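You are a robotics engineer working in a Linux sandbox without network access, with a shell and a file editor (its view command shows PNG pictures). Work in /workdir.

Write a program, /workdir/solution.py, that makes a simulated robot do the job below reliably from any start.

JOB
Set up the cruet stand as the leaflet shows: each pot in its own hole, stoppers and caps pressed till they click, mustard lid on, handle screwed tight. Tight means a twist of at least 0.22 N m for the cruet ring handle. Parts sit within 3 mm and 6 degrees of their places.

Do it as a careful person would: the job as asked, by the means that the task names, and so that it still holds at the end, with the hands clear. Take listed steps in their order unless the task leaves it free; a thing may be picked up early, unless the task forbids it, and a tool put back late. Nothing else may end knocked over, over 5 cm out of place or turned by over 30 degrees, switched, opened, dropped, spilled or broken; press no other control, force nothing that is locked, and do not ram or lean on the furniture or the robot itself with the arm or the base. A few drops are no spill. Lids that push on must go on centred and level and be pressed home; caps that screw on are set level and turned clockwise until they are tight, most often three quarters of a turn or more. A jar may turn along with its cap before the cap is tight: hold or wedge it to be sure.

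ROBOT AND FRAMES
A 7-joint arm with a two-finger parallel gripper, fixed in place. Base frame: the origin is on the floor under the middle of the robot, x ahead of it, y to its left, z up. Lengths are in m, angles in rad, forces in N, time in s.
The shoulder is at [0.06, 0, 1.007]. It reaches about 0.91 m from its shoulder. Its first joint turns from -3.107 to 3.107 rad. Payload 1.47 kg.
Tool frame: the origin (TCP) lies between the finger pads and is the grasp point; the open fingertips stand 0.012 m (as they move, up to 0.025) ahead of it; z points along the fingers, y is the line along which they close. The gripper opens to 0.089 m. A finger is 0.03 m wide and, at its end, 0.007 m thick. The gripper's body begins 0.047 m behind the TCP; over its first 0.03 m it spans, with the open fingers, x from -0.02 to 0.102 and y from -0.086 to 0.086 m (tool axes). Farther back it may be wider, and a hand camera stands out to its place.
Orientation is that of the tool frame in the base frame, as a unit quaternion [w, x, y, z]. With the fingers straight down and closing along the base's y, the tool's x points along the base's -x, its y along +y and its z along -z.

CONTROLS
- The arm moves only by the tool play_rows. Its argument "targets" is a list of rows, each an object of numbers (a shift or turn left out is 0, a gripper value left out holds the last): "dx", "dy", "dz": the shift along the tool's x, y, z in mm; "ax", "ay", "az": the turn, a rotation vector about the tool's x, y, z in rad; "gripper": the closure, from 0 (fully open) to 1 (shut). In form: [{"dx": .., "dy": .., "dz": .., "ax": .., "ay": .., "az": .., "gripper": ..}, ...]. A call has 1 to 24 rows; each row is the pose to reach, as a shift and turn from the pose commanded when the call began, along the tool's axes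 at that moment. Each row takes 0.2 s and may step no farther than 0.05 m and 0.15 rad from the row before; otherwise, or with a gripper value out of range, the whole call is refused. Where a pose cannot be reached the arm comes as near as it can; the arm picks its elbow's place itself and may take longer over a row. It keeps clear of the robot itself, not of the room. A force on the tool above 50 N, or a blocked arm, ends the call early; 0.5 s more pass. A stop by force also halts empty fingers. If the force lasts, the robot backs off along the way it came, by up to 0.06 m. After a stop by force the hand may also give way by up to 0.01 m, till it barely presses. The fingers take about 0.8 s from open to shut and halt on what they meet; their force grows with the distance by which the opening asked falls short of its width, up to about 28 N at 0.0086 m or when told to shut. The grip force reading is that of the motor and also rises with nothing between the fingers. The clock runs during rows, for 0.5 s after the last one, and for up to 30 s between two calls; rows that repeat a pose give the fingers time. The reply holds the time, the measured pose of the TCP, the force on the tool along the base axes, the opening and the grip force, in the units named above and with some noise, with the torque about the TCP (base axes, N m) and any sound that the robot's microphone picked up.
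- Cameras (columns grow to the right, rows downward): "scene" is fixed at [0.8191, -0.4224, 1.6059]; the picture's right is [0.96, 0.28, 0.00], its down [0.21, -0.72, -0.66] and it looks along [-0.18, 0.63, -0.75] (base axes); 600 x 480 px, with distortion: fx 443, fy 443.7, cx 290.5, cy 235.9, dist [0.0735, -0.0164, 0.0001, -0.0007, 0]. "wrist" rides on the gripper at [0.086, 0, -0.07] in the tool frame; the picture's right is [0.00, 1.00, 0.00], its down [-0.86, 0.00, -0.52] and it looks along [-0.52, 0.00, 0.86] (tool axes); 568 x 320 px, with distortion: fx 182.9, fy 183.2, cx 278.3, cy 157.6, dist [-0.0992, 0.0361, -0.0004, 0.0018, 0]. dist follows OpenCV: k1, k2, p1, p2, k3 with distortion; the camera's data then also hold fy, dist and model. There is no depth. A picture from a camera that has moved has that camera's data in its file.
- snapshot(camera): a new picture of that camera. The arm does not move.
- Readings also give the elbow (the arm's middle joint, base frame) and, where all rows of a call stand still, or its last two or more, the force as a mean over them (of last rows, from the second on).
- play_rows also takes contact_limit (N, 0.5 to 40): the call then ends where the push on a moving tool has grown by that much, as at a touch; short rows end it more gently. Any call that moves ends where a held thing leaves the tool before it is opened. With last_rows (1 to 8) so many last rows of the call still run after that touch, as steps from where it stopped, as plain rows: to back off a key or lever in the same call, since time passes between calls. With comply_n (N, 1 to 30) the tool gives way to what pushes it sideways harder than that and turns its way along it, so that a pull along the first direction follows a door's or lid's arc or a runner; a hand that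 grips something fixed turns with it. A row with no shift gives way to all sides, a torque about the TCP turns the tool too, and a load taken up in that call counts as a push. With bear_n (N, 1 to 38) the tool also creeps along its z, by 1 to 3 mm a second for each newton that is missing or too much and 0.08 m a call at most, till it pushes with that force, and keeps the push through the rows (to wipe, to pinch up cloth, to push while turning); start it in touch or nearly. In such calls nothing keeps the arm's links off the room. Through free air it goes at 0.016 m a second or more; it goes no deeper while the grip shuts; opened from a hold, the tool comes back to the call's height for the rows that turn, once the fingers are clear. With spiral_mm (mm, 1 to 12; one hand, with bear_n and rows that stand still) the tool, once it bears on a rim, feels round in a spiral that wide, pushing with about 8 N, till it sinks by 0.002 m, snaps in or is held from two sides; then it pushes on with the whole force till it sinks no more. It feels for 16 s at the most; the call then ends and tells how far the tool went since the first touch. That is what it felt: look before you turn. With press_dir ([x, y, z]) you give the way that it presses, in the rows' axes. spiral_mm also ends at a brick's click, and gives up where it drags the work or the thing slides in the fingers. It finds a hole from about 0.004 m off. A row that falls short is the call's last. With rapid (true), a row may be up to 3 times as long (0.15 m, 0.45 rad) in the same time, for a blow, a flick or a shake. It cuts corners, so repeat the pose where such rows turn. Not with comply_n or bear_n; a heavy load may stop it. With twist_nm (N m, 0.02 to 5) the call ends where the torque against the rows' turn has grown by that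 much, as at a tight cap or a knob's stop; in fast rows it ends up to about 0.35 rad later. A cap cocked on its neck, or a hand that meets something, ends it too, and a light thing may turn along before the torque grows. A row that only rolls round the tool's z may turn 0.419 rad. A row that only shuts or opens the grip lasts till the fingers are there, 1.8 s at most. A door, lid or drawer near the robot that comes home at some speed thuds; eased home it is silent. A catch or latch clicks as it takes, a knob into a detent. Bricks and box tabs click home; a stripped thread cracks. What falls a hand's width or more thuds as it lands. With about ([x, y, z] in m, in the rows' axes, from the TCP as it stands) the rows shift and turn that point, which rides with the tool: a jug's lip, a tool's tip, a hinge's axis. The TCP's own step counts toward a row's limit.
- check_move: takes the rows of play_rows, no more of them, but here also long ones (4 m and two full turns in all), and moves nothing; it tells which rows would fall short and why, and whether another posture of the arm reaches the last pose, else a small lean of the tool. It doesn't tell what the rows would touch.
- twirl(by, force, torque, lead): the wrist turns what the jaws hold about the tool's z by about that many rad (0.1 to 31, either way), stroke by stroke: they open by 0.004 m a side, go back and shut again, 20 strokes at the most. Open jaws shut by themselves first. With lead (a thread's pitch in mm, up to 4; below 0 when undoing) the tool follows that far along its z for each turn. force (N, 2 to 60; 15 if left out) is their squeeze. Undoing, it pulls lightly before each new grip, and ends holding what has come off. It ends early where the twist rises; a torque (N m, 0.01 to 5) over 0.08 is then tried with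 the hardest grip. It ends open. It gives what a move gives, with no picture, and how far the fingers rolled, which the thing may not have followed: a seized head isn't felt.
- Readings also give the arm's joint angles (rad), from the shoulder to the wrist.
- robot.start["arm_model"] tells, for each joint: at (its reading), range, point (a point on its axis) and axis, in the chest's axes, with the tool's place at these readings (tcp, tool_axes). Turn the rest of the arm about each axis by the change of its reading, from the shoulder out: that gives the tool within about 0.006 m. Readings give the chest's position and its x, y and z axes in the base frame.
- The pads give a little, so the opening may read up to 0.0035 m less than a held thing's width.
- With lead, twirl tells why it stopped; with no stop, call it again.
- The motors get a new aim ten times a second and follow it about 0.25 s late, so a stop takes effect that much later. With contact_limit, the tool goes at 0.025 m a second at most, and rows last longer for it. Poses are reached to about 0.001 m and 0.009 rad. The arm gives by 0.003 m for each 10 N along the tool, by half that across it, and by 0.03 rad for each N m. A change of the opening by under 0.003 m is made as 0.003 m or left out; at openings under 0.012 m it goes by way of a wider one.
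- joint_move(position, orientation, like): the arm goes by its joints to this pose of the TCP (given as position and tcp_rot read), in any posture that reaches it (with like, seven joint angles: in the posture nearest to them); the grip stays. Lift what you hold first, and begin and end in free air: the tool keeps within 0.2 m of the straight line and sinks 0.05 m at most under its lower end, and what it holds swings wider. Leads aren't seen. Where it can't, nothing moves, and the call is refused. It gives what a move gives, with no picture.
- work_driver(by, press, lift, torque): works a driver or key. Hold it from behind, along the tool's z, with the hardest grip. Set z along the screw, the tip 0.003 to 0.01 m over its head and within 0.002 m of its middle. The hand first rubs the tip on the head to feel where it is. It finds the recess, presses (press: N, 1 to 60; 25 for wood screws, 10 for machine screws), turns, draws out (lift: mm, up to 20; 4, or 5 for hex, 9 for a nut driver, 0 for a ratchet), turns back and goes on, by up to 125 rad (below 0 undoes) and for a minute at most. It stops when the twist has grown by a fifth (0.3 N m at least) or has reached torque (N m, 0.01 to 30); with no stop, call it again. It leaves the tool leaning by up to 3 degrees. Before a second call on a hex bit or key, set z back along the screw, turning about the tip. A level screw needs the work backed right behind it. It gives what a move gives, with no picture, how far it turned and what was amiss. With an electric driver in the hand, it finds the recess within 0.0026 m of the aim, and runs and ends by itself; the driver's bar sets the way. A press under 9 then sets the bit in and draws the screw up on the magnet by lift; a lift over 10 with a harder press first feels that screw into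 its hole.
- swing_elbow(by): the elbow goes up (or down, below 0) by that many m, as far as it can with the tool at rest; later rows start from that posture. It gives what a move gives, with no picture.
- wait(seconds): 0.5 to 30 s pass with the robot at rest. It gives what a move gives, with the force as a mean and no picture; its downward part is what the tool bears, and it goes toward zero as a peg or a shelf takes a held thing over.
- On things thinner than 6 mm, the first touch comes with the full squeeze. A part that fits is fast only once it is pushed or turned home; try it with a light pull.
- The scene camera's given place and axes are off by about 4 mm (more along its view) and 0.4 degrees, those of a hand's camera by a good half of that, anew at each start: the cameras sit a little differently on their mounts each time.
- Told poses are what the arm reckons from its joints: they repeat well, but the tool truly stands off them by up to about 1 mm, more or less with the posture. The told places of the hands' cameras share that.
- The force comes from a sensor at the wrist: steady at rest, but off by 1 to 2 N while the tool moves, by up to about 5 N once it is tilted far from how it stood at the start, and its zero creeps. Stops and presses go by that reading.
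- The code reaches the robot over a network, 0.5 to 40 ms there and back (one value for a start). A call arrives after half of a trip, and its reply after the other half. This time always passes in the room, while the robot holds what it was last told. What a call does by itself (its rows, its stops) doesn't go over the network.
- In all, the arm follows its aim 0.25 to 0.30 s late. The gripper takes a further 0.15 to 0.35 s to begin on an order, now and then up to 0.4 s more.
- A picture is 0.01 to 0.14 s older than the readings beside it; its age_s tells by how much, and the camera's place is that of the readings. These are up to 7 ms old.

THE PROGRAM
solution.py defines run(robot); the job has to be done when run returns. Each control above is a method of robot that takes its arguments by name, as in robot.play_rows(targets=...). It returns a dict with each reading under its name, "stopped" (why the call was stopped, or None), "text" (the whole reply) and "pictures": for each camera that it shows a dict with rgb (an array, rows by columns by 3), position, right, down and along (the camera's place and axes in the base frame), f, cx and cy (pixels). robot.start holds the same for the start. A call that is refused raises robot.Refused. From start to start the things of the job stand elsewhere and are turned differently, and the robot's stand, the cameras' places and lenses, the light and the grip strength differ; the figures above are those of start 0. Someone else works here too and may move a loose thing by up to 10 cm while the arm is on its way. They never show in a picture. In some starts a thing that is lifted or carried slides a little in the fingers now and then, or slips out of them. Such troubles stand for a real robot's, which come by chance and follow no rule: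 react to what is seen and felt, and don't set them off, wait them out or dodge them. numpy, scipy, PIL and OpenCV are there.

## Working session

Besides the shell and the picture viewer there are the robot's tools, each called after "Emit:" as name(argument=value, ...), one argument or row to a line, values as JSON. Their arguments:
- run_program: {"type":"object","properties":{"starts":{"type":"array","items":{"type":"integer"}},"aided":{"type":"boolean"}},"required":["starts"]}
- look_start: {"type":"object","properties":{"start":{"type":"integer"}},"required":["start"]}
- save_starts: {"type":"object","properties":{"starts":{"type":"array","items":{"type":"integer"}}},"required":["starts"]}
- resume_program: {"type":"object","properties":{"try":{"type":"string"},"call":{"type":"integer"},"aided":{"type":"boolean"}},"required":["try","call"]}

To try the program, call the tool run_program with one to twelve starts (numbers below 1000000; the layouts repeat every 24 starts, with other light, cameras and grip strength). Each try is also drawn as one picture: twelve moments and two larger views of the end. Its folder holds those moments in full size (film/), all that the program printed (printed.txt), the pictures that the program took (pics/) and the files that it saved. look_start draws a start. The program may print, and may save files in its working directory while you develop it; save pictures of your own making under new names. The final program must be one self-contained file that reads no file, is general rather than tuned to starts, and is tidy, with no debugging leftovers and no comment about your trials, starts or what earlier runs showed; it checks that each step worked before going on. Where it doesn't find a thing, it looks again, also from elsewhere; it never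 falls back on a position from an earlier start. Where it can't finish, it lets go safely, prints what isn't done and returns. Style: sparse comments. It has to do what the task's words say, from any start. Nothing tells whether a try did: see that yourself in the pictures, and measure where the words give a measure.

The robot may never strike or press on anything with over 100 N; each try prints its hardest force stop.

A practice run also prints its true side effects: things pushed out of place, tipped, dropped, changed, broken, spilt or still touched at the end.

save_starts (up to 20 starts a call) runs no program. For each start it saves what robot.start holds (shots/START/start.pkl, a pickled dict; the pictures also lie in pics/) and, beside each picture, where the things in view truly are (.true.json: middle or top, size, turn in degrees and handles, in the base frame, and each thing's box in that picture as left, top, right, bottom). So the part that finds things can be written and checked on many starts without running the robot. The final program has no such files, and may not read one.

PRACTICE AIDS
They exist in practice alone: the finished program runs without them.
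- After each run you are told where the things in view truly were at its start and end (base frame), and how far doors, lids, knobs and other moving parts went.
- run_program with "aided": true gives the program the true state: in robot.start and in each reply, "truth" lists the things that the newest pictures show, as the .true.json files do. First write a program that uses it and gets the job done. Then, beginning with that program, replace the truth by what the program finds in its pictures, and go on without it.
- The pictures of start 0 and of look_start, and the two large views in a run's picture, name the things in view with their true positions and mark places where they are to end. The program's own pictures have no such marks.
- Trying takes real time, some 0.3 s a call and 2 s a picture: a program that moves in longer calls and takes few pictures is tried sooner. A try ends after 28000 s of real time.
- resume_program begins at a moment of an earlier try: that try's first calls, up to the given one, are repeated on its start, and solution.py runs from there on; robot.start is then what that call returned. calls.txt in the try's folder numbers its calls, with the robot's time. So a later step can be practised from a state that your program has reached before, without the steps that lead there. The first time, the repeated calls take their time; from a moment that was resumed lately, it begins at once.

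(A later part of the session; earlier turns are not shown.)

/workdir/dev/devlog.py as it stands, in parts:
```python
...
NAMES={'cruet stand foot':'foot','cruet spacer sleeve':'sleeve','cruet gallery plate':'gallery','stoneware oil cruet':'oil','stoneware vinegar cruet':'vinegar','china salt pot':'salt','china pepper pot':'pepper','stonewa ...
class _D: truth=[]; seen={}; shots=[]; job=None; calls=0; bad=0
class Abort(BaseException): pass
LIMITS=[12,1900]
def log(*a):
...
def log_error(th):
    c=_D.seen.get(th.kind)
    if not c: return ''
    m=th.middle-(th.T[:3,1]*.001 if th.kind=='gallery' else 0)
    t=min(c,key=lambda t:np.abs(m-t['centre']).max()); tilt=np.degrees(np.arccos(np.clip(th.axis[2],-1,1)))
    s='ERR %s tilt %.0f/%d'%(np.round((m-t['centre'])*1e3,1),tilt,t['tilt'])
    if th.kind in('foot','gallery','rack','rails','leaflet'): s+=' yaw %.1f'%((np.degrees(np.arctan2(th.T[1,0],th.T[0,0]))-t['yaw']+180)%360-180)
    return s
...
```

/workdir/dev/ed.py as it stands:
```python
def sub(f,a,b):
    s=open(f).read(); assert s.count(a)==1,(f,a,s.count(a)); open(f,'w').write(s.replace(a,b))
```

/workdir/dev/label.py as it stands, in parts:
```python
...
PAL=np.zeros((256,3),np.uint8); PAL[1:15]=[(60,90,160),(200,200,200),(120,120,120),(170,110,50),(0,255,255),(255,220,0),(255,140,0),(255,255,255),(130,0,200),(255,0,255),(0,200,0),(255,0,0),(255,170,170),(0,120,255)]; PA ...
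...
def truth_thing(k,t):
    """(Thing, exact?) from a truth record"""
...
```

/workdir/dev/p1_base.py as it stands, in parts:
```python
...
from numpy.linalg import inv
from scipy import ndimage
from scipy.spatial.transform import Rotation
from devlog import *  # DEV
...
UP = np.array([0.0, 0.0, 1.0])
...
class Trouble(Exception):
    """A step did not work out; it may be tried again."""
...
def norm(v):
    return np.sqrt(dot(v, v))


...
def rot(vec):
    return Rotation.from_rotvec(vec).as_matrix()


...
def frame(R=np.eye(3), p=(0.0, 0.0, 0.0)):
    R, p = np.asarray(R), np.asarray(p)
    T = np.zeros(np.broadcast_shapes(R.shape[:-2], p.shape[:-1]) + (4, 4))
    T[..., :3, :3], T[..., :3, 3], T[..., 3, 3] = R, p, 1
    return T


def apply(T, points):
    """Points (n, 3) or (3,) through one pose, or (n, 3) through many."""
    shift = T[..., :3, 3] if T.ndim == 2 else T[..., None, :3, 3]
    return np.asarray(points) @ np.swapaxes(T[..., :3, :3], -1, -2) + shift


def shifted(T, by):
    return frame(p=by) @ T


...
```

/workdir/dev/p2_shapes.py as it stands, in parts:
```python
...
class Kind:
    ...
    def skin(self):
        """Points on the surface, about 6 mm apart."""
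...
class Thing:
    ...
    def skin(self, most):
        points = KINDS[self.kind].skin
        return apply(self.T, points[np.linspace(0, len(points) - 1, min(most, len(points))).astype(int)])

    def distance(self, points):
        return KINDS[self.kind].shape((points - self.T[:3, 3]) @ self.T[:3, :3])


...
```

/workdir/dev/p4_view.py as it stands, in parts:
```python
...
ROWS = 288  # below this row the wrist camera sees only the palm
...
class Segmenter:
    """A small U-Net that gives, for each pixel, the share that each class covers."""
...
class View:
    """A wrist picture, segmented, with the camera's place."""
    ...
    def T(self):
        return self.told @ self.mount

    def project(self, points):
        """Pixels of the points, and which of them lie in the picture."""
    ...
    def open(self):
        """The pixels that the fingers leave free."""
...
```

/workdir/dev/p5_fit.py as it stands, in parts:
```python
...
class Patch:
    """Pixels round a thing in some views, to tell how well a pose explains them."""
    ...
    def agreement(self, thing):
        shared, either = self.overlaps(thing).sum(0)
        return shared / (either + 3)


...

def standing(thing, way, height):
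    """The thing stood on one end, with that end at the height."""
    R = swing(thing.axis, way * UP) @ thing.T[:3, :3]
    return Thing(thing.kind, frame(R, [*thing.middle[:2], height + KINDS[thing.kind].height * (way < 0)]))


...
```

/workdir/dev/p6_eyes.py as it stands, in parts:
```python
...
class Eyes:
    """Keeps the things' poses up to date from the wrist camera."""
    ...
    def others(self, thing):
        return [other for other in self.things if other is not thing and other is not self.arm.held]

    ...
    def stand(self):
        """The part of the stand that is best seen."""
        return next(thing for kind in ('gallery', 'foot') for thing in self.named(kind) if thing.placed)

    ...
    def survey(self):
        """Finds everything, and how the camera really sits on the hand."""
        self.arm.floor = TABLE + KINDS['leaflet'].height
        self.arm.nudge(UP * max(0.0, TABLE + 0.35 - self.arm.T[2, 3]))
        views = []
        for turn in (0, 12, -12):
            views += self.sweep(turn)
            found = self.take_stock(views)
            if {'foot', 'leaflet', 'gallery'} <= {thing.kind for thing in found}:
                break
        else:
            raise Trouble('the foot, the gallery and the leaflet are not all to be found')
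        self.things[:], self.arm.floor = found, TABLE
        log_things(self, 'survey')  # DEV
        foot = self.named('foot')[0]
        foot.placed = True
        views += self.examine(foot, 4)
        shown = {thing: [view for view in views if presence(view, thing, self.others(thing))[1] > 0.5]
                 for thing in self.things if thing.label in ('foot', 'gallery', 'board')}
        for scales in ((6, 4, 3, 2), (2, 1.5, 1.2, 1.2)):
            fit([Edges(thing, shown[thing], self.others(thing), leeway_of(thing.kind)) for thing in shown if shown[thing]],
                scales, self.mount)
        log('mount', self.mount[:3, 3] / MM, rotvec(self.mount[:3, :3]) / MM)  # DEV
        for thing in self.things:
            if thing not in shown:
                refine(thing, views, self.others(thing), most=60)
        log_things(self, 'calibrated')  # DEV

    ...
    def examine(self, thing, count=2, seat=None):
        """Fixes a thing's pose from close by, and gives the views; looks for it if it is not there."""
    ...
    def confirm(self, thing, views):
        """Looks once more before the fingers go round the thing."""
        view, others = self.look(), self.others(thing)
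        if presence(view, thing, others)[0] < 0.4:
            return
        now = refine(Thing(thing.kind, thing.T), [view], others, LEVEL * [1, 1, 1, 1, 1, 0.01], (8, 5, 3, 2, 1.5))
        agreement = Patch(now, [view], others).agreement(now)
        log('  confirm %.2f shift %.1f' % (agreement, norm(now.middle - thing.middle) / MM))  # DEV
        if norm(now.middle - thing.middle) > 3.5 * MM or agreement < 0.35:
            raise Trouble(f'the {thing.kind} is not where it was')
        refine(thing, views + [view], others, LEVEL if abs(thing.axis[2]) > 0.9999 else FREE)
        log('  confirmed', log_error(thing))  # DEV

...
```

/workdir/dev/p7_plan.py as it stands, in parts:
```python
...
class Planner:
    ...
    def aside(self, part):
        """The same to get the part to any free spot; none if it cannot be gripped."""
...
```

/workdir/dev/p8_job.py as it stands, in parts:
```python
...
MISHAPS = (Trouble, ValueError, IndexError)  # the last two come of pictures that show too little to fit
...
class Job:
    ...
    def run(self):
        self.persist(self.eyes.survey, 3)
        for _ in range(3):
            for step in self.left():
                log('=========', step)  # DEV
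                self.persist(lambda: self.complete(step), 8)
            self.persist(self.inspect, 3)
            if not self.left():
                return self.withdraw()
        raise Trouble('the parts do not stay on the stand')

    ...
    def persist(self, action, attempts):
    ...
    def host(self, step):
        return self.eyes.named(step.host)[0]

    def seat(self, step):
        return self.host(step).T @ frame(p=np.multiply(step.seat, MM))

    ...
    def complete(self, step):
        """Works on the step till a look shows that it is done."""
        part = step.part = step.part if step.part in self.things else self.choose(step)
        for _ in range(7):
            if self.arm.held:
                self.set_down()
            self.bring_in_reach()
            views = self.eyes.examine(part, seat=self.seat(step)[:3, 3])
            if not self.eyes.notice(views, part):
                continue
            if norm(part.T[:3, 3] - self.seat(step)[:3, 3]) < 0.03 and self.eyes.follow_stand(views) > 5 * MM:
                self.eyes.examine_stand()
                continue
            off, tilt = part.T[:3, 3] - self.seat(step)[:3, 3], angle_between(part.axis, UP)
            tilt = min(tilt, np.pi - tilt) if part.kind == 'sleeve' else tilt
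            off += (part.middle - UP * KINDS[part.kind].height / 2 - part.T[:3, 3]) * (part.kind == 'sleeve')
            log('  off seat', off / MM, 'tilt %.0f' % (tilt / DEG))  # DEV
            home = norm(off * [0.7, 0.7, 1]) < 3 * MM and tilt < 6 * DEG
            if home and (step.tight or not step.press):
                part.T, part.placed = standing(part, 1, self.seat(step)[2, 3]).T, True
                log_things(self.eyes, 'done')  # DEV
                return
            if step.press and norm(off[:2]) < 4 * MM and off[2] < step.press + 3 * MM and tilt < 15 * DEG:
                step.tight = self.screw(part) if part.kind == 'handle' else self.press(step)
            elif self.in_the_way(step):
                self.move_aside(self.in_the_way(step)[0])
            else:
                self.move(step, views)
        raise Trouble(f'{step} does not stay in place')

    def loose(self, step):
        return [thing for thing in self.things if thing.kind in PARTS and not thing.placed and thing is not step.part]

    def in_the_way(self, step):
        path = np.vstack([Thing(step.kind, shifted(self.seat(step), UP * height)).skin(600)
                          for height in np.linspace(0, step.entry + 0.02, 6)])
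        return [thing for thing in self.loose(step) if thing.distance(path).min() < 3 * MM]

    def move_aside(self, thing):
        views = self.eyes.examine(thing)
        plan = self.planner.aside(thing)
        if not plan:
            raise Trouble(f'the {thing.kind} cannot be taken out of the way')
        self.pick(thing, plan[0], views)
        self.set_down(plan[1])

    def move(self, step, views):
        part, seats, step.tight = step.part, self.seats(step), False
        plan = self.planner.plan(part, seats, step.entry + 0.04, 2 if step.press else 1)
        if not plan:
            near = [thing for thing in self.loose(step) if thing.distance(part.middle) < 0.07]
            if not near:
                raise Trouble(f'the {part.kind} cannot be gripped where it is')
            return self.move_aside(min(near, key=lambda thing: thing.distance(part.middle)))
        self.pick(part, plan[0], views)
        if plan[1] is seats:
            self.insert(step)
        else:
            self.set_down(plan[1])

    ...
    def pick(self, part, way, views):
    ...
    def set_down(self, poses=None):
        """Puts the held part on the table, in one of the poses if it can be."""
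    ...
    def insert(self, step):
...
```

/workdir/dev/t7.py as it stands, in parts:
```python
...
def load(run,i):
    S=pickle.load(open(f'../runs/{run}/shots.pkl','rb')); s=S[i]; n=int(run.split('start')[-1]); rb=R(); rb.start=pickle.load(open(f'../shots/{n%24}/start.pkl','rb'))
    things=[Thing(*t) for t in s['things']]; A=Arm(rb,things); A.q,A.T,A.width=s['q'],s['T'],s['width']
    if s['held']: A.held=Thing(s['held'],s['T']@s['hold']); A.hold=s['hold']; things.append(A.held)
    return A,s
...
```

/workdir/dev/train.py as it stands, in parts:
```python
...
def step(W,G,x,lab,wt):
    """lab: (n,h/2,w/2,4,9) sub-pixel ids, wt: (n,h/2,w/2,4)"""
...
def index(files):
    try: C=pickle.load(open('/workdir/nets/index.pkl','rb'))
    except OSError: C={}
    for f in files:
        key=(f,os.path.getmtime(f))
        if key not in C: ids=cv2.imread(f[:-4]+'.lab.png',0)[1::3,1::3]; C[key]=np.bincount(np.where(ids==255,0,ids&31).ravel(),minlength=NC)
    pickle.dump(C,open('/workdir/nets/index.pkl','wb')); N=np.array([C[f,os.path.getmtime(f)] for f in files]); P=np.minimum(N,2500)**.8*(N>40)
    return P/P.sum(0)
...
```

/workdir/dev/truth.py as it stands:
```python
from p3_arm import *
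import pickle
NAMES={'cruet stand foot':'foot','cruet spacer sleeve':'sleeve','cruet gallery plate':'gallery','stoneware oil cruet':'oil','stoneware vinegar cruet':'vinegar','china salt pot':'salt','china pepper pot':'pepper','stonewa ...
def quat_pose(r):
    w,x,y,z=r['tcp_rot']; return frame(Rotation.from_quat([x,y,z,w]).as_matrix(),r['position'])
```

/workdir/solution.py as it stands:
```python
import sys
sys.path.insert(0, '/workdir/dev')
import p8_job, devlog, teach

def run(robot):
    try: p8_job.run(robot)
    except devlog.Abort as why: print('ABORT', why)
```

```bash
cd /workdir/dev; export OPENBLAS_NUM_THREADS=1; cat > t16.py <<'EOF'
# offline survey: t16.py RUN...
from t7 import *
import devlog,p6_eyes,time
from devlog import _D,NAMES
net=Segmenter(); p6_eyes.log=lambda *a:None
for run in sys.argv[1:]:
    A,s=load(run,0); S=pickle.load(open(f'../runs/{run}/shots.pkl','rb')); E=Eyes(A); E.segment=net; t0=time.time(); _D.seen={}
    for x in S[:12][::-1]:
        new={}
        for t in x['truth']:
            if t['name'] in NAMES: new.setdefault(NAMES[t['name']],[]).append(t)
        for k,v in new.items(): _D.seen[k]=v if len(v)==2 or k not in('cap','stopper') else v+_D.seen.get(k,[])
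    for x in S:
        for t in x['truth']:
            if NAMES.get(t['name']) in('leaflet','rack','rails'): _D.seen[NAMES[t['name']]]=[t]
    V=[View(x,net(x['rgb'][:ROWS]),x['T'],x['width'],E.mount) for x in S[:12]]
    E.sweep=lambda turn=0:V[:8]; E.examine=lambda th,n:V[8:12]; A.nudge=lambda *a:None; p6_eyes.log_things=lambda *a:None
    E.survey(); out=[]
    for t in E.things:
        c=_D.seen.get(t.kind)
        if c:
            e=min(norm(t.middle-x['centre']) for x in c)/MM
            if e>4 or t.kind=='leaflet': out.append('%s %s'%(t.kind,log_error(t)[4:]))
    print(run[8:],len(E.things),'%.0fs'%(time.time()-t0),*out,sep=' | ',flush=True)
EOF
R=($(cd ../runs; ls -d 025_* 026_*)); python3 t16.py ${R[@]:0:8} > /tmp/a.txt 2>&1 & python3 t16.py ${R[@]:8} > /tmp/b.txt 2>&1; wait; cat /tmp/a.txt /tmp/b.txt | cut -c1-330
```

```text
t264 | 17 | 21s | leaflet [-38.    1.8  -0.5] tilt 0/0 yaw 5.1
t271 | 17 | 20s | leaflet [-14.7 -12.5  -0.5] tilt 0/0 yaw -2.8 | stopper [ 0.7 -0.1  5. ] tilt 170/0
t274 | 17 | 20s | leaflet [-39.5 -25.6  -0.5] tilt 0/0 yaw -1.1
t276 | 17 | 21s | leaflet [-53.3 -12.   -0.5] tilt 0/0 yaw 11.3
t278 | 17 | 23s | leaflet [-31.8  -3.7  -0.5] tilt 0/0 yaw -10.4 | lid [ -0.2  -0.7 -11.6] tilt 177/0
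t280 | 17 | 22s | leaflet [-10.4  -2.3  -0.5] tilt 0/0 yaw 0.3 | stopper [-2.1  1.5 -5.2] tilt 14/180
t281 | 17 | 22s | leaflet [-22.5 -11.9  -0.5] tilt 0/0 yaw -6.8 | salt [-2.7  3.5 -3.5] tilt 124/57 | lid [  4.8   3.1 -12.1] tilt 157/25
t286 | 17 | 18s | leaflet [-6.1 -4.5 -0.5] tilt 0/0 yaw -0.8 | stopper [-2.5 -0.2 -4.7] tilt 24/180
t289 | 17 | 21s | leaflet [-9.8 -7.2 -0.5] tilt 0/0 yaw 0.5 | sleeve [ 2.5 -3.4  0.6] tilt 173/0 | lid [ 1.9 -0.4 -8.4] tilt 175/31
t290 | 17 | 20s | leaflet [-17.4 -11.   -0.5] tilt 0/0 yaw -5.4
t291 | 17 | 19s | leaflet [-5.6  3.4 -0.5] tilt 0/0 yaw 0.4
t292 | 17 | 20s | leaflet [-11.9  -3.1  -0.5] tilt 0/0 yaw 1.8
t293 | 17 | 20s | leaflet [-10.5  -8.7  -0.5] tilt 0/0 yaw -1.2 | salt [ 0.   3.4 -3.8] tilt 78/90 | lid [  2.1  -0.2 -11.6] tilt 175/0
t294 | 17 | 23s | leaflet [-60.7  -6.8  -0.5] tilt 0/0 yaw 11.2 | lid [  4.6  -3.3 -11.4] tilt 157/23 | stopper [ 2.2 -0.5  5. ] tilt 170/0
t297 | 17 | 23s | leaflet [-10.1  -9.   -0.5] tilt 0/0 yaw -4.0 | salt [ 1.9  1.4 -3.8] tilt 177/0
t299 | 17 | 20s | leaflet [-20.3 -17.5  -0.5] tilt 0/0 yaw -2.3
```

```bash
cd /workdir/dev; export OPENBLAS_NUM_THREADS=1; cat > t17.py <<'EOF'
from label import *
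import sys
net=Segmenter(); T=[]
for run in sys.argv[1:]:
    S=pickle.load(open(f'../runs/{run}/shots.pkl','rb')); t=[t for x in S for t in x['truth'] if t['name']=='cruet stand leaflet'][0]; th=truth_thing('leaflet',t)[0]; print(t)
    for i in (2,3,4,6,7,9):
        s=S[i]; V=View(s,net(s['rgb'][:ROWS]),s['T'],s['width'],S[-1]['mount']); im=s['rgb'][:ROWS].copy(); m=V.maps['leaflet']>127
        im[cv2.dilate(m.astype('B'),np.ones((2,2)))!=cv2.erode(m.astype('B'),np.ones((2,2)))]=(255,0,0)
        e=np.linspace(-1,1,60); P=np.vstack([np.c_[e*.21,0*e+b*.162,0*e] for b in(-1,1)]+[np.c_[0*e+b*.21,e*.162,0*e] for b in(-1,1)])@rot([54.2*DEG,0,0]).T+[0,0,.1325]
        uv,ins=V.project(apply(th.T,P))
        for u,v in uv[ins]: cv2.circle(im,(int(u),int(v)),1,(0,255,0),-1)
        T.append(im)
cv2.imwrite('/tmp/m.png',np.vstack([np.hstack(T[i:i+3]) for i in range(0,len(T),3)])[...,::-1])
EOF
python3 t17.py 026_start294 025_start276
```

```text
{'name': 'cruet stand leaflet', 'centre': [0.914, 0.194, 0.873], 'size': [0.42, 0.193, 0.265], 'yaw': -46.0, 'tilt': 0, 'foot_top_z': [0.74, 1.005]}
{'name': 'cruet stand leaflet', 'centre': [0.94, 0.348, 0.873], 'size': [0.42, 0.193, 0.265], 'yaw': -41.0, 'tilt': 0, 'foot_top_z': [0.74, 1.005]}
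```

View /tmp/m.png

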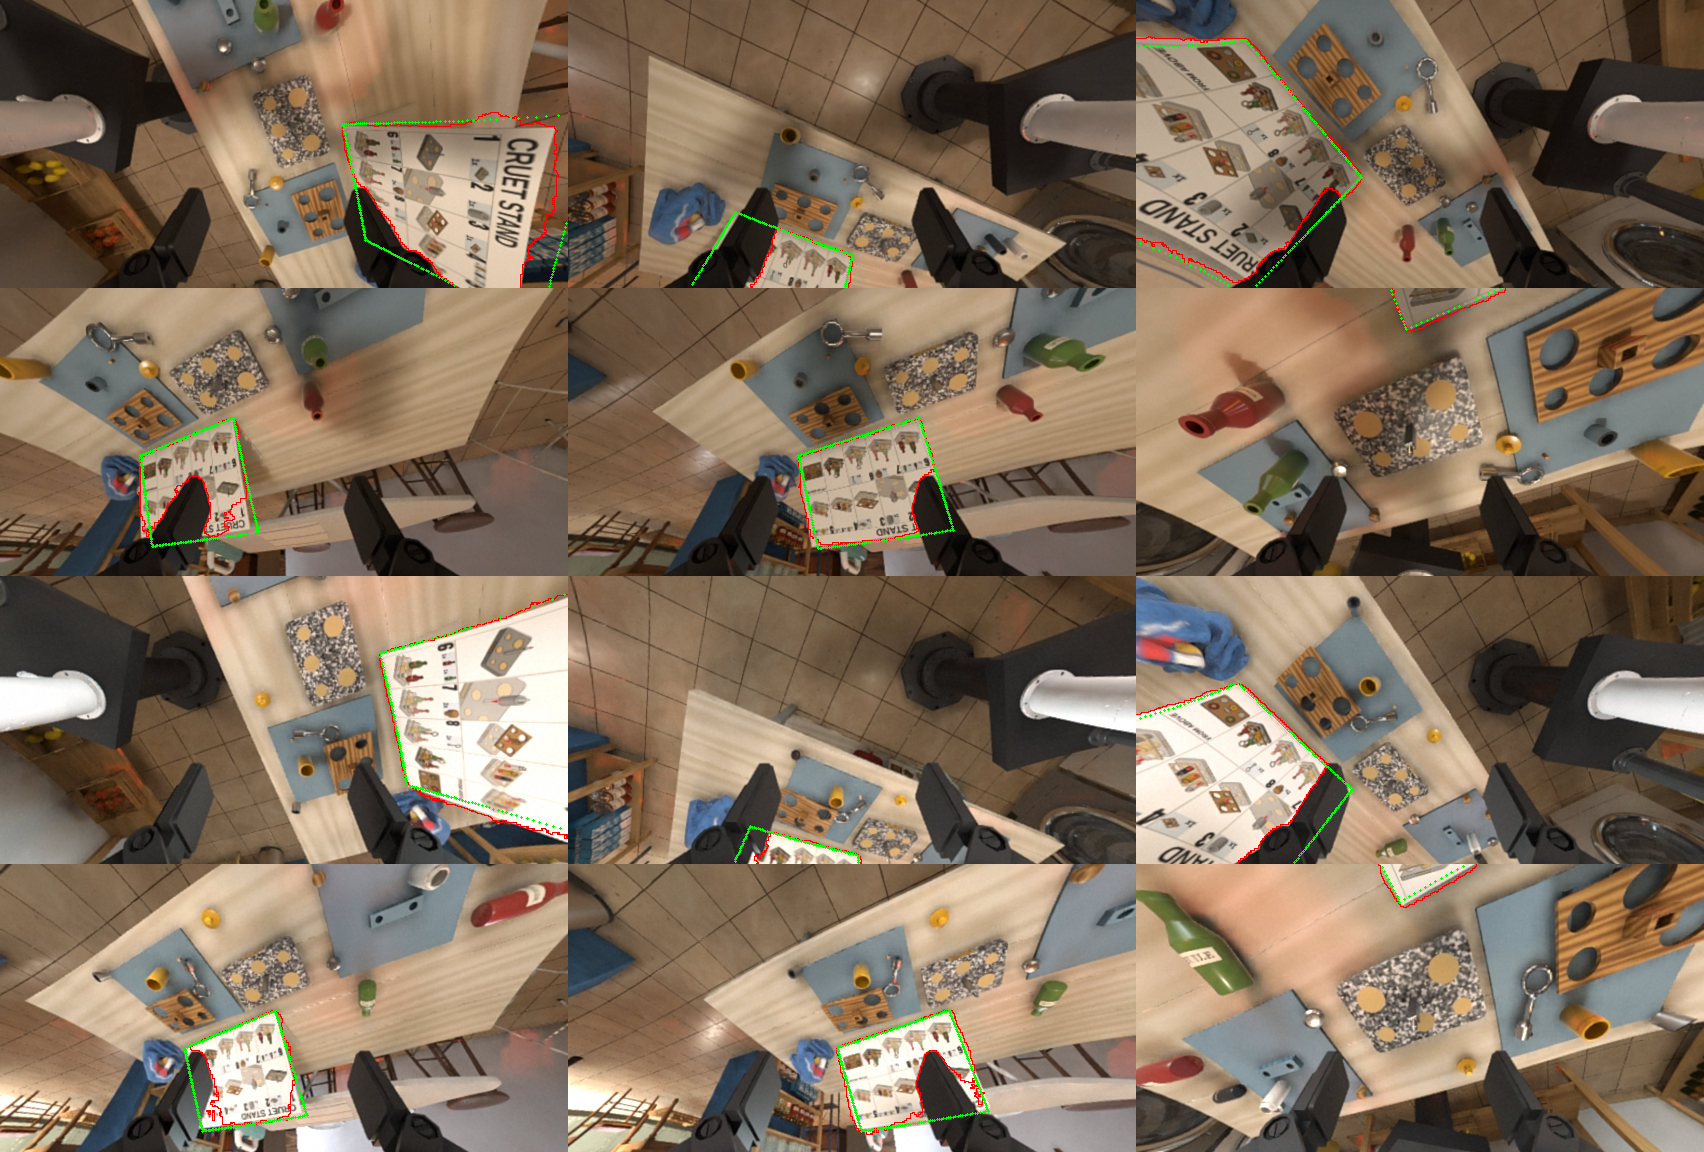

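```bash
cd /workdir/dev; export OPENBLAS_NUM_THREADS=1; python3 - <<'EOF'
from ed import sub
sub('p1_base.py',"from scipy import ndimage\n","from scipy import ndimage, optimize\n")
sub('p5_fit.py',"def standing(thing","""def slide_to_cover(thing, views, others):
    \"\"\"Fits a sheet by the area that it covers; its outline alone would draw it toward the camera.\"\"\"
    def slid(by):
        return Thing(thing.kind, thing.T @ frame(rot(UP * by[2]), [by[0], by[1], 0]))

    patch, simplex = Patch(thing, views, others), np.vstack([np.zeros(3), np.diag([0.03, 0.03, 0.15])])
    best = optimize.minimize(lambda by: -patch.agreement(slid(by)), simplex[0], method='Nelder-Mead',
                             options={'initial_simplex': simplex, 'maxfev': 70})
    thing.T = slid(best.x).T


def standing(thing""")
sub('p6_eyes.py',"""            if thing not in shown:
                refine""","""            if thing.kind == 'leaflet':
                slide_to_cover(thing, views, self.others(thing))
            elif thing not in shown:
                refine""")
EOF
R=($(cd ../runs; ls -d 025_* 026_*)); python3 t16.py ${R[@]:0:6} > /tmp/a.txt 2>&1 & python3 t16.py ${R[@]:10} > /tmp/b.txt 2>&1; wait; cat /tmp/a.txt /tmp/b.txt | cut -c1-80; python3 build.py ../nets/n9.pkl; ls -l ../solution.py; python3 -c "
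import sys; sys.path.insert(0,'/workdir'); import solution; solution.Segmenter(); print('ok')"; grep -n 'log\|dev' ../solution.py | cut -c1-100 | grep -v "^[0-9]*: *'" | head -5
```

```text
t264 | 17 | 23s | leaflet [-3.7 -8.7 -0.5] tilt 0/0 yaw -2.9
t271 | 17 | 20s | leaflet [-4.8 -3.5 -0.5] tilt 0/0 yaw -0.2 | stopper [ 0.7 -0.
t274 | 17 | 21s | leaflet [-6.4 -3.5 -0.5] tilt 0/0 yaw -1.0
t276 | 17 | 20s | leaflet [-7.8 -4.8 -0.5] tilt 0/0 yaw -1.1
t278 | 17 | 21s | leaflet [-5.8 -5.6 -0.5] tilt 0/0 yaw -0.5 | lid [ -0.2  -0.7 
t280 | 17 | 22s | leaflet [-7.8 -1.7 -0.5] tilt 0/0 yaw -0.7 | stopper [-2.1  1.
t291 | 17 | 20s | leaflet [-6.  -0.7 -0.5] tilt 0/0 yaw 1.1
t292 | 17 | 21s | leaflet [-6.5 -1.8 -0.5] tilt 0/0 yaw 0.2
t293 | 17 | 20s | leaflet [-3.5 -1.  -0.5] tilt 0/0 yaw 0.2 | salt [ 0.   3.4 -3
t294 | 17 | 21s | leaflet [-25.4 -15.6  -0.5] tilt 0/0 yaw 3.4 | lid [  4.6  -3.
t297 | 17 | 20s | leaflet [-3.  -4.3 -0.5] tilt 0/0 yaw -1.5 | salt [ 1.9  1.4 -
t299 | 17 | 22s | leaflet [-5.6 -1.9 -0.5] tilt 0/0 yaw -0.7
/workdir/solution.py 563744 bytes 5784 lines
-rw-r--r-- 1 agent agent 563744 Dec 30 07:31 ../solution.py
ok
2621:%!?devc|J2pYz)bD%kJgl!4;mC>$O8vc!W4n1k$2H3a0vs5KS?2Tl>530I;_xh~}j`jU|;M^2ihVCRBOZ203wnUp5z43gDG
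```

Emit:
run_program(
  starts=[298,300,302,305],
)

```text
start 298: the program ran to its end; ended at 836 s after 596 calls; force stops 0; side effects: none; picture: runs/027_start298/film.png
truly, at the start (base frame, m): cruet stand foot middle [0.628, 0.33, 0.789], turned -44.0 degrees; cruet spacer sleeve middle [0.885, 0.01, 0.762], turned -180.0 degrees; cruet gallery plate middle [0.823, 0.137, 0.771], turned -45.0 degrees; stoneware oil cruet middle [0.339, 0.6, 0.805], turned 100.0 degrees; stoneware vinegar cruet middle [0.571, 0.544, 0.797], turned 37.0 degrees; china salt pot middle [0.304, 0.482, 0.78], turned 29.0 degrees; china pepper pot middle [0.423, 0.441, 0.78], turned -158.0 degrees; stoneware mustard pot middle [0.757, 0.042, 0.775], turned -45.0 degrees; mustard pot lid middle [0.537, 0.187, 0.754], turned -120.0 degrees; cruet stopper middle [0.243, 0.53, 0.762], turned -101.0 degrees; cruet stopper middle [0.294, 0.403, 0.762], turned -50.0 degrees; shaker cap middle [0.202, 0.468, 0.757], turned 130.0 degrees; shaker cap middle [0.345, 0.33, 0.757], turned 111.0 degrees; cruet ring handle middle [0.607, 0.066, 0.753], turned 32.0 degrees; cruet pot board middle [0.37, 0.485, 0.751], turned -42.0 degrees
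truly, at the end (base frame, m): cruet stand foot middle [0.628, 0.33, 0.789], turned -44.0 degrees; cruet gallery plate middle [0.627, 0.329, 0.805], turned -44.0 degrees; stoneware oil cruet middle [0.606, 0.392, 0.819], turned 160.0 degrees; stoneware vinegar cruet middle [0.691, 0.312, 0.819], turned 38.0 degrees; china salt pot middle [0.555, 0.35, 0.794], turned 103.0 degrees; china pepper pot middle [0.651, 0.258, 0.794], turned 111.0 degrees; stoneware mustard pot middle [0.601, 0.303, 0.789], turned 16.0 degrees; mustard pot lid middle [0.602, 0.302, 0.823], turned 145.0 degrees; cruet stopper middle [0.691, 0.312, 0.879], turned 79.0 degrees; cruet stopper middle [0.606, 0.392, 0.879], turned 161.0 degrees; shaker cap middle [0.555, 0.35, 0.827], turned -79.0 degrees; shaker cap middle [0.651, 0.258, 0.827], turned 86.0 degrees; cruet ring handle middle [0.628, 0.33, 0.883], turned 115.0 degrees; cruet gallery board middle [0.781, 0.095, 0.75], turned -45.0 degrees
The cruet stand is set up.

start 300: the program ran to its end; ended at 936 s after 668 calls; force stops 0; side effects: none; picture: runs/027_start300/film.png
truly, at the start (base frame, m): cruet stand foot middle [0.605, 0.348, 0.789], turned -44.0 degrees; cruet spacer sleeve middle [0.739, -0.073, 0.758], turned 68.0 degrees; cruet gallery plate middle [0.817, 0.13, 0.77], turned 135.0 degrees; stoneware oil cruet middle [0.57, 0.64, 0.763], turned -53.0 degrees; stoneware vinegar cruet middle [0.269, 0.761, 0.763], turned 38.0 degrees; china salt pot middle [0.297, 0.542, 0.78], turned -136.0 degrees; china pepper pot middle [0.22, 0.661, 0.756], turned 42.0 degrees; stoneware mustard pot middle [0.685, 0.085, 0.775], turned 170.0 degrees; mustard pot lid middle [0.509, 0.193,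 0.754], turned -14.0 degrees; cruet stopper middle [0.278, 0.423, 0.762], turned 30.0 degrees; cruet stopper middle [0.368, 0.371, 0.762], turned -129.0 degrees; shaker cap middle [0.213, 0.555, 0.757], turned -136.0 degrees; shaker cap middle [0.51, 0.492, 0.755], turned -148.0 degrees; cruet ring handle middle [0.674, 0.174, 0.757], turned 113.0 degrees; cruet pot board middle [0.35, 0.537, 0.751], turned -46.0 degrees
truly, at the end (base frame, m): cruet stand foot middle [0.605, 0.348, 0.789], turned -44.0 degrees; cruet gallery plate middle [0.604, 0.347, 0.805], turned -44.0 degrees; stoneware oil cruet middle [0.585, 0.409, 0.819], turned -166.0 degrees; stoneware vinegar cruet middle [0.669, 0.33, 0.819], turned -100.0 degrees; china salt pot middle [0.533, 0.368, 0.794], turned -62.0 degrees; china pepper pot middle [0.629, 0.276, 0.794], turned 37.0 degrees; stoneware mustard pot middle [0.579, 0.32, 0.789], turned -10.0 degrees; mustard pot lid middle [0.579, 0.32, 0.823], turned -29.0 degrees; cruet stopper middle [0.585, 0.409, 0.879], turned -151.0 degrees; cruet stopper middle [0.669, 0.33, 0.879], turned 80.0 degrees; shaker cap middle [0.629, 0.276, 0.827], turned -110.0 degrees; shaker cap middle [0.533, 0.368, 0.827], turned 150.0 degrees; cruet ring handle middle [0.605, 0.348, 0.883], turned 133.0 degrees; cruet pot board middle [0.35, 0.537, 0.751], turned -46.0 degrees
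The cruet stand is set up.

start 302: the program ran to its end; ended at 915 s after 646 calls; force stops 0; side effects: none; picture: runs/027_start302/film.png
truly, at the start (base frame, m): cruet stand foot middle [0.591, 0.277, 0.789], turned -51.0 degrees; cruet spacer sleeve middle [0.756, -0.115, 0.762], turned 150.0 degrees; cruet gallery plate middle [0.787, 0.101, 0.771], turned -45.0 degrees; stoneware oil cruet middle [0.327, 0.624, 0.805], turned 170.0 degrees; stoneware vinegar cruet middle [0.374, 0.539, 0.805], turned -105.0 degrees; china salt pot middle [0.307, 0.464, 0.78], turned -63.0 degrees; china pepper pot middle [0.385, 0.371, 0.78], turned -45.0 degrees; stoneware mustard pot middle [0.879, -0.078, 0.76], turned 50.0 degrees; mustard pot lid middle [0.652, 0.001, 0.762], turned -45.0 degrees; cruet stopper middle [0.354, 0.405, 0.762], turned -110.0 degrees; cruet stopper middle [0.296, 0.54, 0.762], turned 138.0 degrees; shaker cap middle [0.199, 0.393, 0.754], turned -58.0 degrees; shaker cap middle [0.456, 0.397, 0.757], turned -59.0 degrees; cruet ring handle middle [0.562, 0.043, 0.754], turned -42.0 degrees; cruet pot board middle [0.343, 0.463, 0.751], turned -45.0 degrees
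truly, at the end (base frame, m): cruet stand foot middle [0.591, 0.278, 0.789], turned -51.0 degrees; cruet gallery plate middle [0.59, 0.277, 0.805], turned -50.0 degrees; stoneware oil cruet middle [0.577, 0.342, 0.819], turned 120.0 degrees; stoneware vinegar cruet middle [0.652, 0.253, 0.819], turned -19.0 degrees; china salt pot middle [0.521, 0.306, 0.794], turned 8.0 degrees; china pepper pot middle [0.606, 0.205, 0.794], turned -127.0 degrees; stoneware mustard pot middle [0.562, 0.253, 0.789], turned 125.0 degrees; mustard pot lid middle [0.562, 0.253, 0.823], turned -138.0 degrees; cruet stopper middle [0.577, 0.342, 0.879], turned -22.0 degrees; cruet stopper middle [0.652, 0.253, 0.879], turned 165.0 degrees; shaker cap middle [0.521, 0.306, 0.827], turned 156.0 degrees; shaker cap middle [0.606, 0.205, 0.827], turned -135.0 degrees; cruet ring handle middle [0.591, 0.278, 0.883], turned 155.0 degrees; cruet gallery board middle [0.746, 0.06, 0.75], turned -45.0 degrees
The cruet stand is set up.

start 305: the program ran to its end; ended at 456 s after 270 calls; force stops 0; side effects: none; picture: runs/027_start305/film.png
truly, at the start (base frame, m): cruet stand foot middle [0.484, 0.46, 0.789], turned -132.0 degrees; cruet spacer sleeve middle [0.651, 0.047, 0.762], turned 152.0 degrees; cruet gallery plate middle [0.711, 0.246, 0.771], turned -45.0 degrees; stoneware oil cruet middle [0.224, 0.711, 0.805], turned 163.0 degrees; stoneware vinegar cruet middle [0.392, 0.653, 0.805], turned 140.0 degrees; china salt pot middle [0.469, 0.575, 0.77], turned -139.0 degrees; china pepper pot middle [0.235, 0.43, 0.78], turned 86.0 degrees; stoneware mustard pot middle [0.644, 0.116, 0.775], turned -140.0 degrees; mustard pot lid middle [0.494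, 0.169, 0.759], turned -131.0 degrees; cruet stopper middle [0.176, 0.613, 0.762], turned -63.0 degrees; cruet stopper middle [0.108, 0.612, 0.762], turned -62.0 degrees; shaker cap middle [0.15, 0.515, 0.757], turned -146.0 degrees; shaker cap middle [0.313, 0.522, 0.757], turned -174.0 degrees; cruet ring handle middle [0.544, 0.126, 0.754], turned 84.0 degrees
truly, at the end (base frame, m): cruet stand foot middle [0.484, 0.46, 0.789], turned -132.0 degrees; cruet gallery plate middle [0.483, 0.461, 0.805], turned -132.0 degrees; stoneware oil cruet middle [0.224, 0.711, 0.805], turned 163.0 degrees; stoneware vinegar cruet middle [0.392, 0.653, 0.805], turned 140.0 degrees; china salt pot middle [0.467, 0.577, 0.769], turned -138.0 degrees; china pepper pot middle [0.413, 0.435, 0.794], turned -147.0 degrees; stoneware mustard pot middle [0.455, 0.486, 0.789], turned 133.0 degrees; mustard pot lid middle [0.494, 0.169, 0.759], turned -131.0 degrees; cruet stopper middle [0.176, 0.613, 0.762], turned -63.0 degrees; cruet stopper middle [0.108, 0.612, 0.762], turned -62.0 degrees; shaker cap middle [0.15, 0.515, 0.757], turned -146.0 degrees; shaker cap middle [0.313, 0.522, 0.757], turned -174.0 degrees; cruet ring handle middle [0.544, 0.127, 0.754], turned 83.0 degrees; cruet gallery board middle [0.67, 0.205, 0.75], turned -45.0 degrees
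Stopped because the salt is not where it was. Not done: the salt on the gallery, the lid on the mustard, the cap on the pepper, the cap on the salt, the vinegar on the gallery, the oil on the gallery, the stopper on the vinegar, the stopper on the oil, the handle on the gallery.
```

```bash
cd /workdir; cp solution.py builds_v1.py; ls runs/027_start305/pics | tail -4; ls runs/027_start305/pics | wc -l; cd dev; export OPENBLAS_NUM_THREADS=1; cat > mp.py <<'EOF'
# mp.py RUN idx...: pictures of a clean run with the net's output
from label import *
import sys,glob
net=Segmenter(); F=sorted(glob.glob(f'../runs/{sys.argv[1]}/pics/*wrist*.png')); T=[]; print(len(F))
for i in map(int,sys.argv[2:]):
    im=cv2.imread(F[i])[:ROWS,:,::-1].copy(); m=net(im); o=sum(m[c][...,None]/255*PAL[k+1] for k,c in enumerate(CLASSES[:-1]))*(1-m['mark'][...,None]/510)
    cv2.putText(im,F[i].split('/')[-1],(2,14),0,.5,(255,255,0),1); T.append(np.hstack([im,o.astype('B')]))
cv2.imwrite('/tmp/m.png',np.vstack(T)[...,::-1])
EOF
python3 mp.py 027_start305 -7 -6 -5 -4 -3 -2
```

```text
303_wrist.json
303_wrist.png
306_wrist.json
306_wrist.png
174
86
```

View /tmp/m.png

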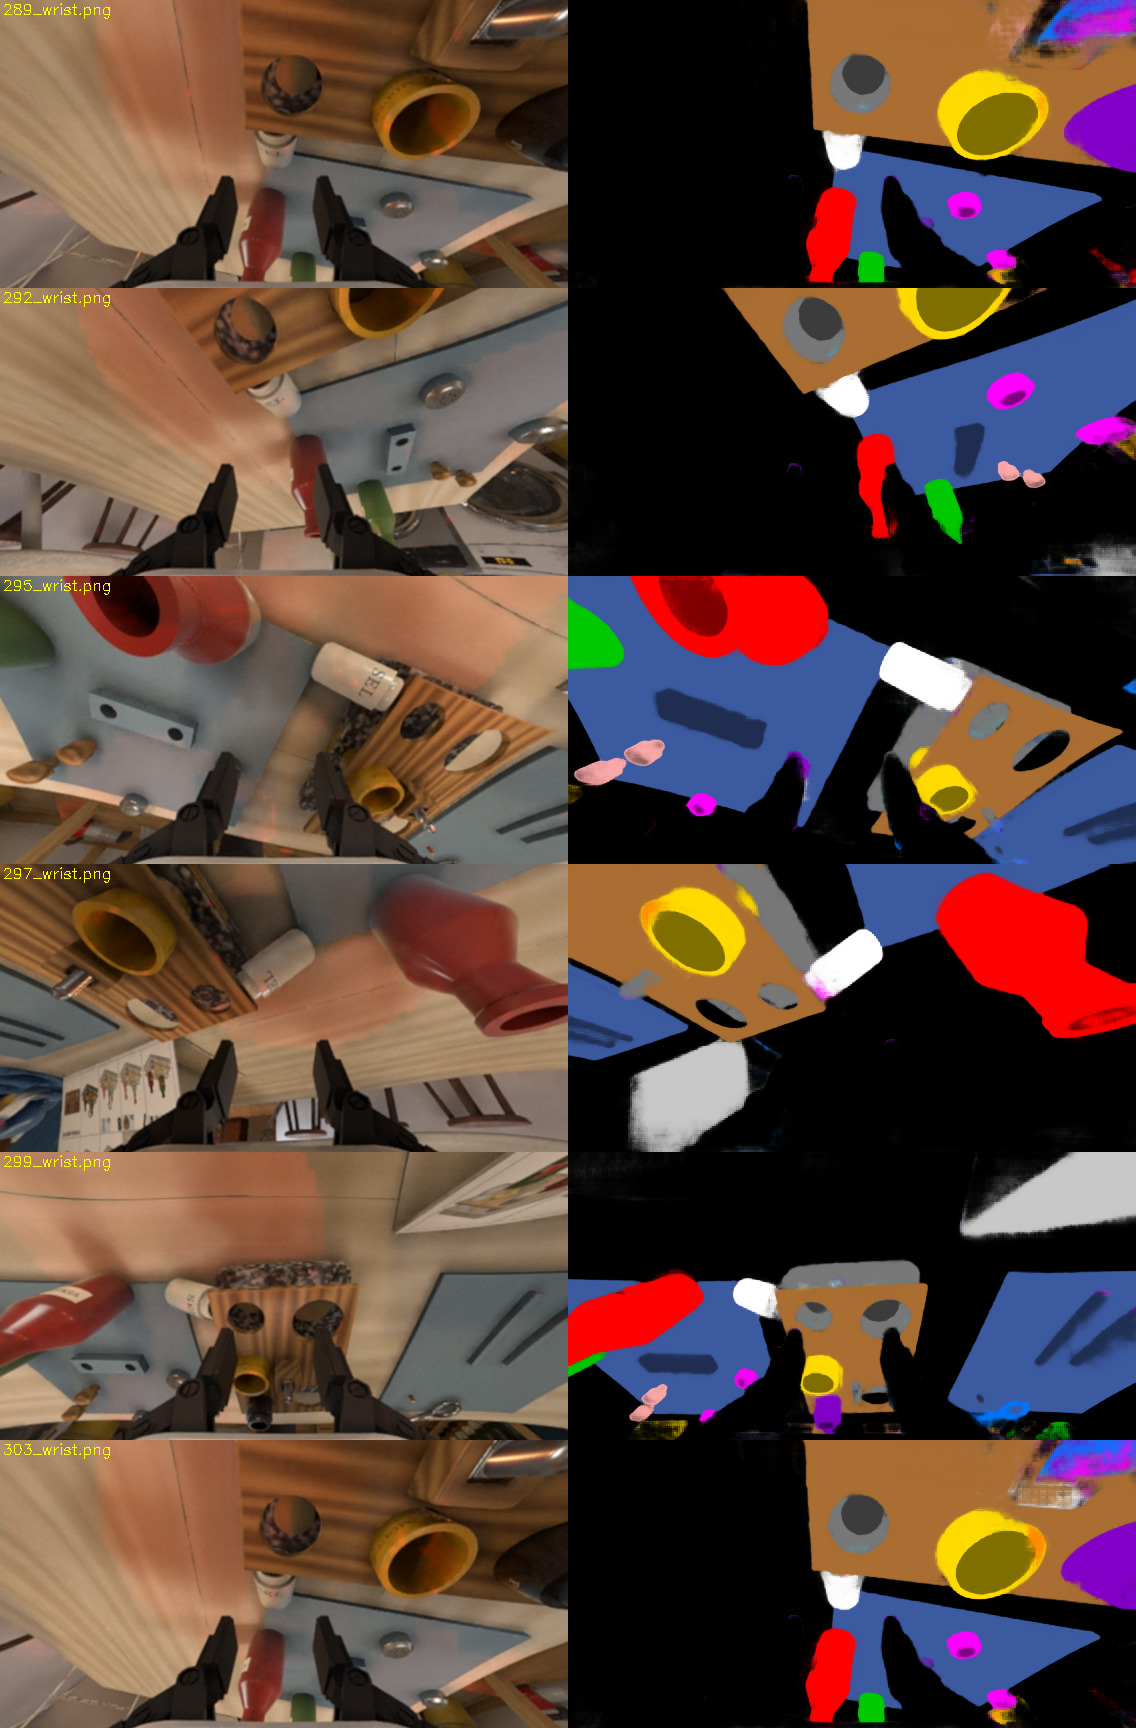

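```bash
cd /workdir/dev; export OPENBLAS_NUM_THREADS=1; python3 - <<'EOF'
from ed import sub
f='p6_eyes.py'
sub(f,"""        agreement = Patch(now, [view], others).agreement(now)
        log('  confirm %.2f shift %.1f' % (agreement, norm(now.middle - thing.middle) / MM))  # DEV
        if norm(now.middle - thing.middle) > 3.5 * MM or agreement < 0.35:
""","""        there, moved = map(Patch(now, [view], others).agreement, (thing, now))
        log('  confirm %.2f %.2f shift %.1f' % (there, moved, norm(now.middle - thing.middle) / MM))  # DEV
        if max(there, moved) < 0.35 or norm(now.middle - thing.middle) > 3.5 * MM and moved > there + 0.15:
""")
sub(f,"there, moved = map","there, shifted_fit = map") if 0 else None
s=open(f).read().replace("there, moved = map","before, after = map").replace("(there, moved, norm","(before, after, norm").replace("max(there, moved) < 0.35","max(before, after) < 0.35").replace("and moved > there + 0.15","and after > before + 0.15"); open(f,'w').write(s)
f='p8_job.py'
sub(f,"""            elif self.in_the_way(step):
                self.move_aside(self.in_the_way(step)[0])
            else:
                self.move(step, views)
""","""            elif not self.make_room(step):
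                self.move(step, views)
""")
sub(f,"""    def in_the_way(self, step):
        path = np.vstack([Thing(step.kind, shifted(self.seat(step), UP * height)).skin(600)
                          for height in np.linspace(0, step.entry + 0.02, 6)])
        return [thing for thing in self.loose(step) if thing.distance(path).min() < 3 * MM]

    def move_aside(self, thing):
        views = self.eyes.examine(thing)
        plan = self.planner.aside(thing)
        if not plan:
            raise Trouble(f'the {thing.kind} cannot be taken out of the way')
        self.pick(thing, plan[0], views)
        self.set_down(plan[1])
""","""    def make_room(self, step):
        \"\"\"Takes away a part that is in the way, or that leans on the foot; tells whether there was one.\"\"\"
        path = np.vstack([Thing(step.kind, shifted(self.seat(step), UP * height)).skin(600)
                          for height in np.linspace(0, step.entry + 0.02, 6)])
        for thing in self.loose(step):
            if thing.distance(path).min() < 3 * MM:
                if not self.move_aside(thing):
                    raise Trouble(f'the {thing.kind} cannot be taken out of the way')
                return True
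            leans = step.kind == 'gallery' and self.host(step).distance(thing.skin(300)).min() < 6 * MM
            if leans and not step.cleared:
                step.cleared = True
                return self.move_aside(thing) or True
        return False

    def move_aside(self, thing):
        views = self.eyes.examine(thing)
        plan = self.planner.aside(thing)
        if plan:
            self.pick(thing, plan[0], views)
            self.set_down(plan[1])
        return bool(plan)
""")
EOF
grep -n "move_aside" p8_job.py
```

```text
151:                if not self.move_aside(thing):
157:                return self.move_aside(thing) or True
160:    def move_aside(self, thing):
175:            return self.move_aside(min(near, key=lambda thing: thing.distance(part.middle)))
```

```bash
cd /workdir/dev; export OPENBLAS_NUM_THREADS=1; python3 - <<'EOF'
from ed import sub
f='p8_job.py'
s=open(f).read(); a=s.index("    def make_room"); b=s.index("    def move(self")
s=s[:a]+'''    def in_the_way(self, step):
        path = np.vstack([Thing(step.kind, shifted(self.seat(step), UP * height)).skin(600)
                          for height in np.linspace(0, step.entry + 0.02, 6)])
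        return [thing for thing in self.loose(step) if thing.distance(path).min() < 3 * MM]

    def clear_foot(self):
        """Takes away what leans on the foot, before the gallery covers it."""
        for thing in self.loose(self.steps[0]):
            if self.eyes.stand.distance(thing.skin(300)).min() < 6 * MM:
                with contextlib.suppress(*MISHAPS):
                    self.persist(lambda: self.move_aside(thing), 2)

    def move_aside(self, thing):
        if self.arm.held:
            self.set_down()
        views = self.eyes.examine(thing)
        plan = self.planner.aside(thing)
        if not plan:
            raise Trouble(f'the {thing.kind} cannot be taken out of the way')
        self.pick(thing, plan[0], views)
        self.set_down(plan[1])

'''+s[b:]
open(f,'w').write(s)
sub(f,"""            elif not self.make_room(step):
                self.move(step, views)
""","""            elif self.in_the_way(step):
                self.move_aside(self.in_the_way(step)[0])
            else:
                self.move(step, views)
""")
sub(f,"""        self.persist(self.eyes.survey, 3)
""","""        self.persist(self.eyes.survey, 3)
        self.clear_foot()
""")
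sub('devlog.py',"LIMITS=[12,1900]","LIMITS=[16,2400]")
EOF
cp stub.txt ../solution.py; python3 -c "import p8_job"
```

```text
(no output)
```

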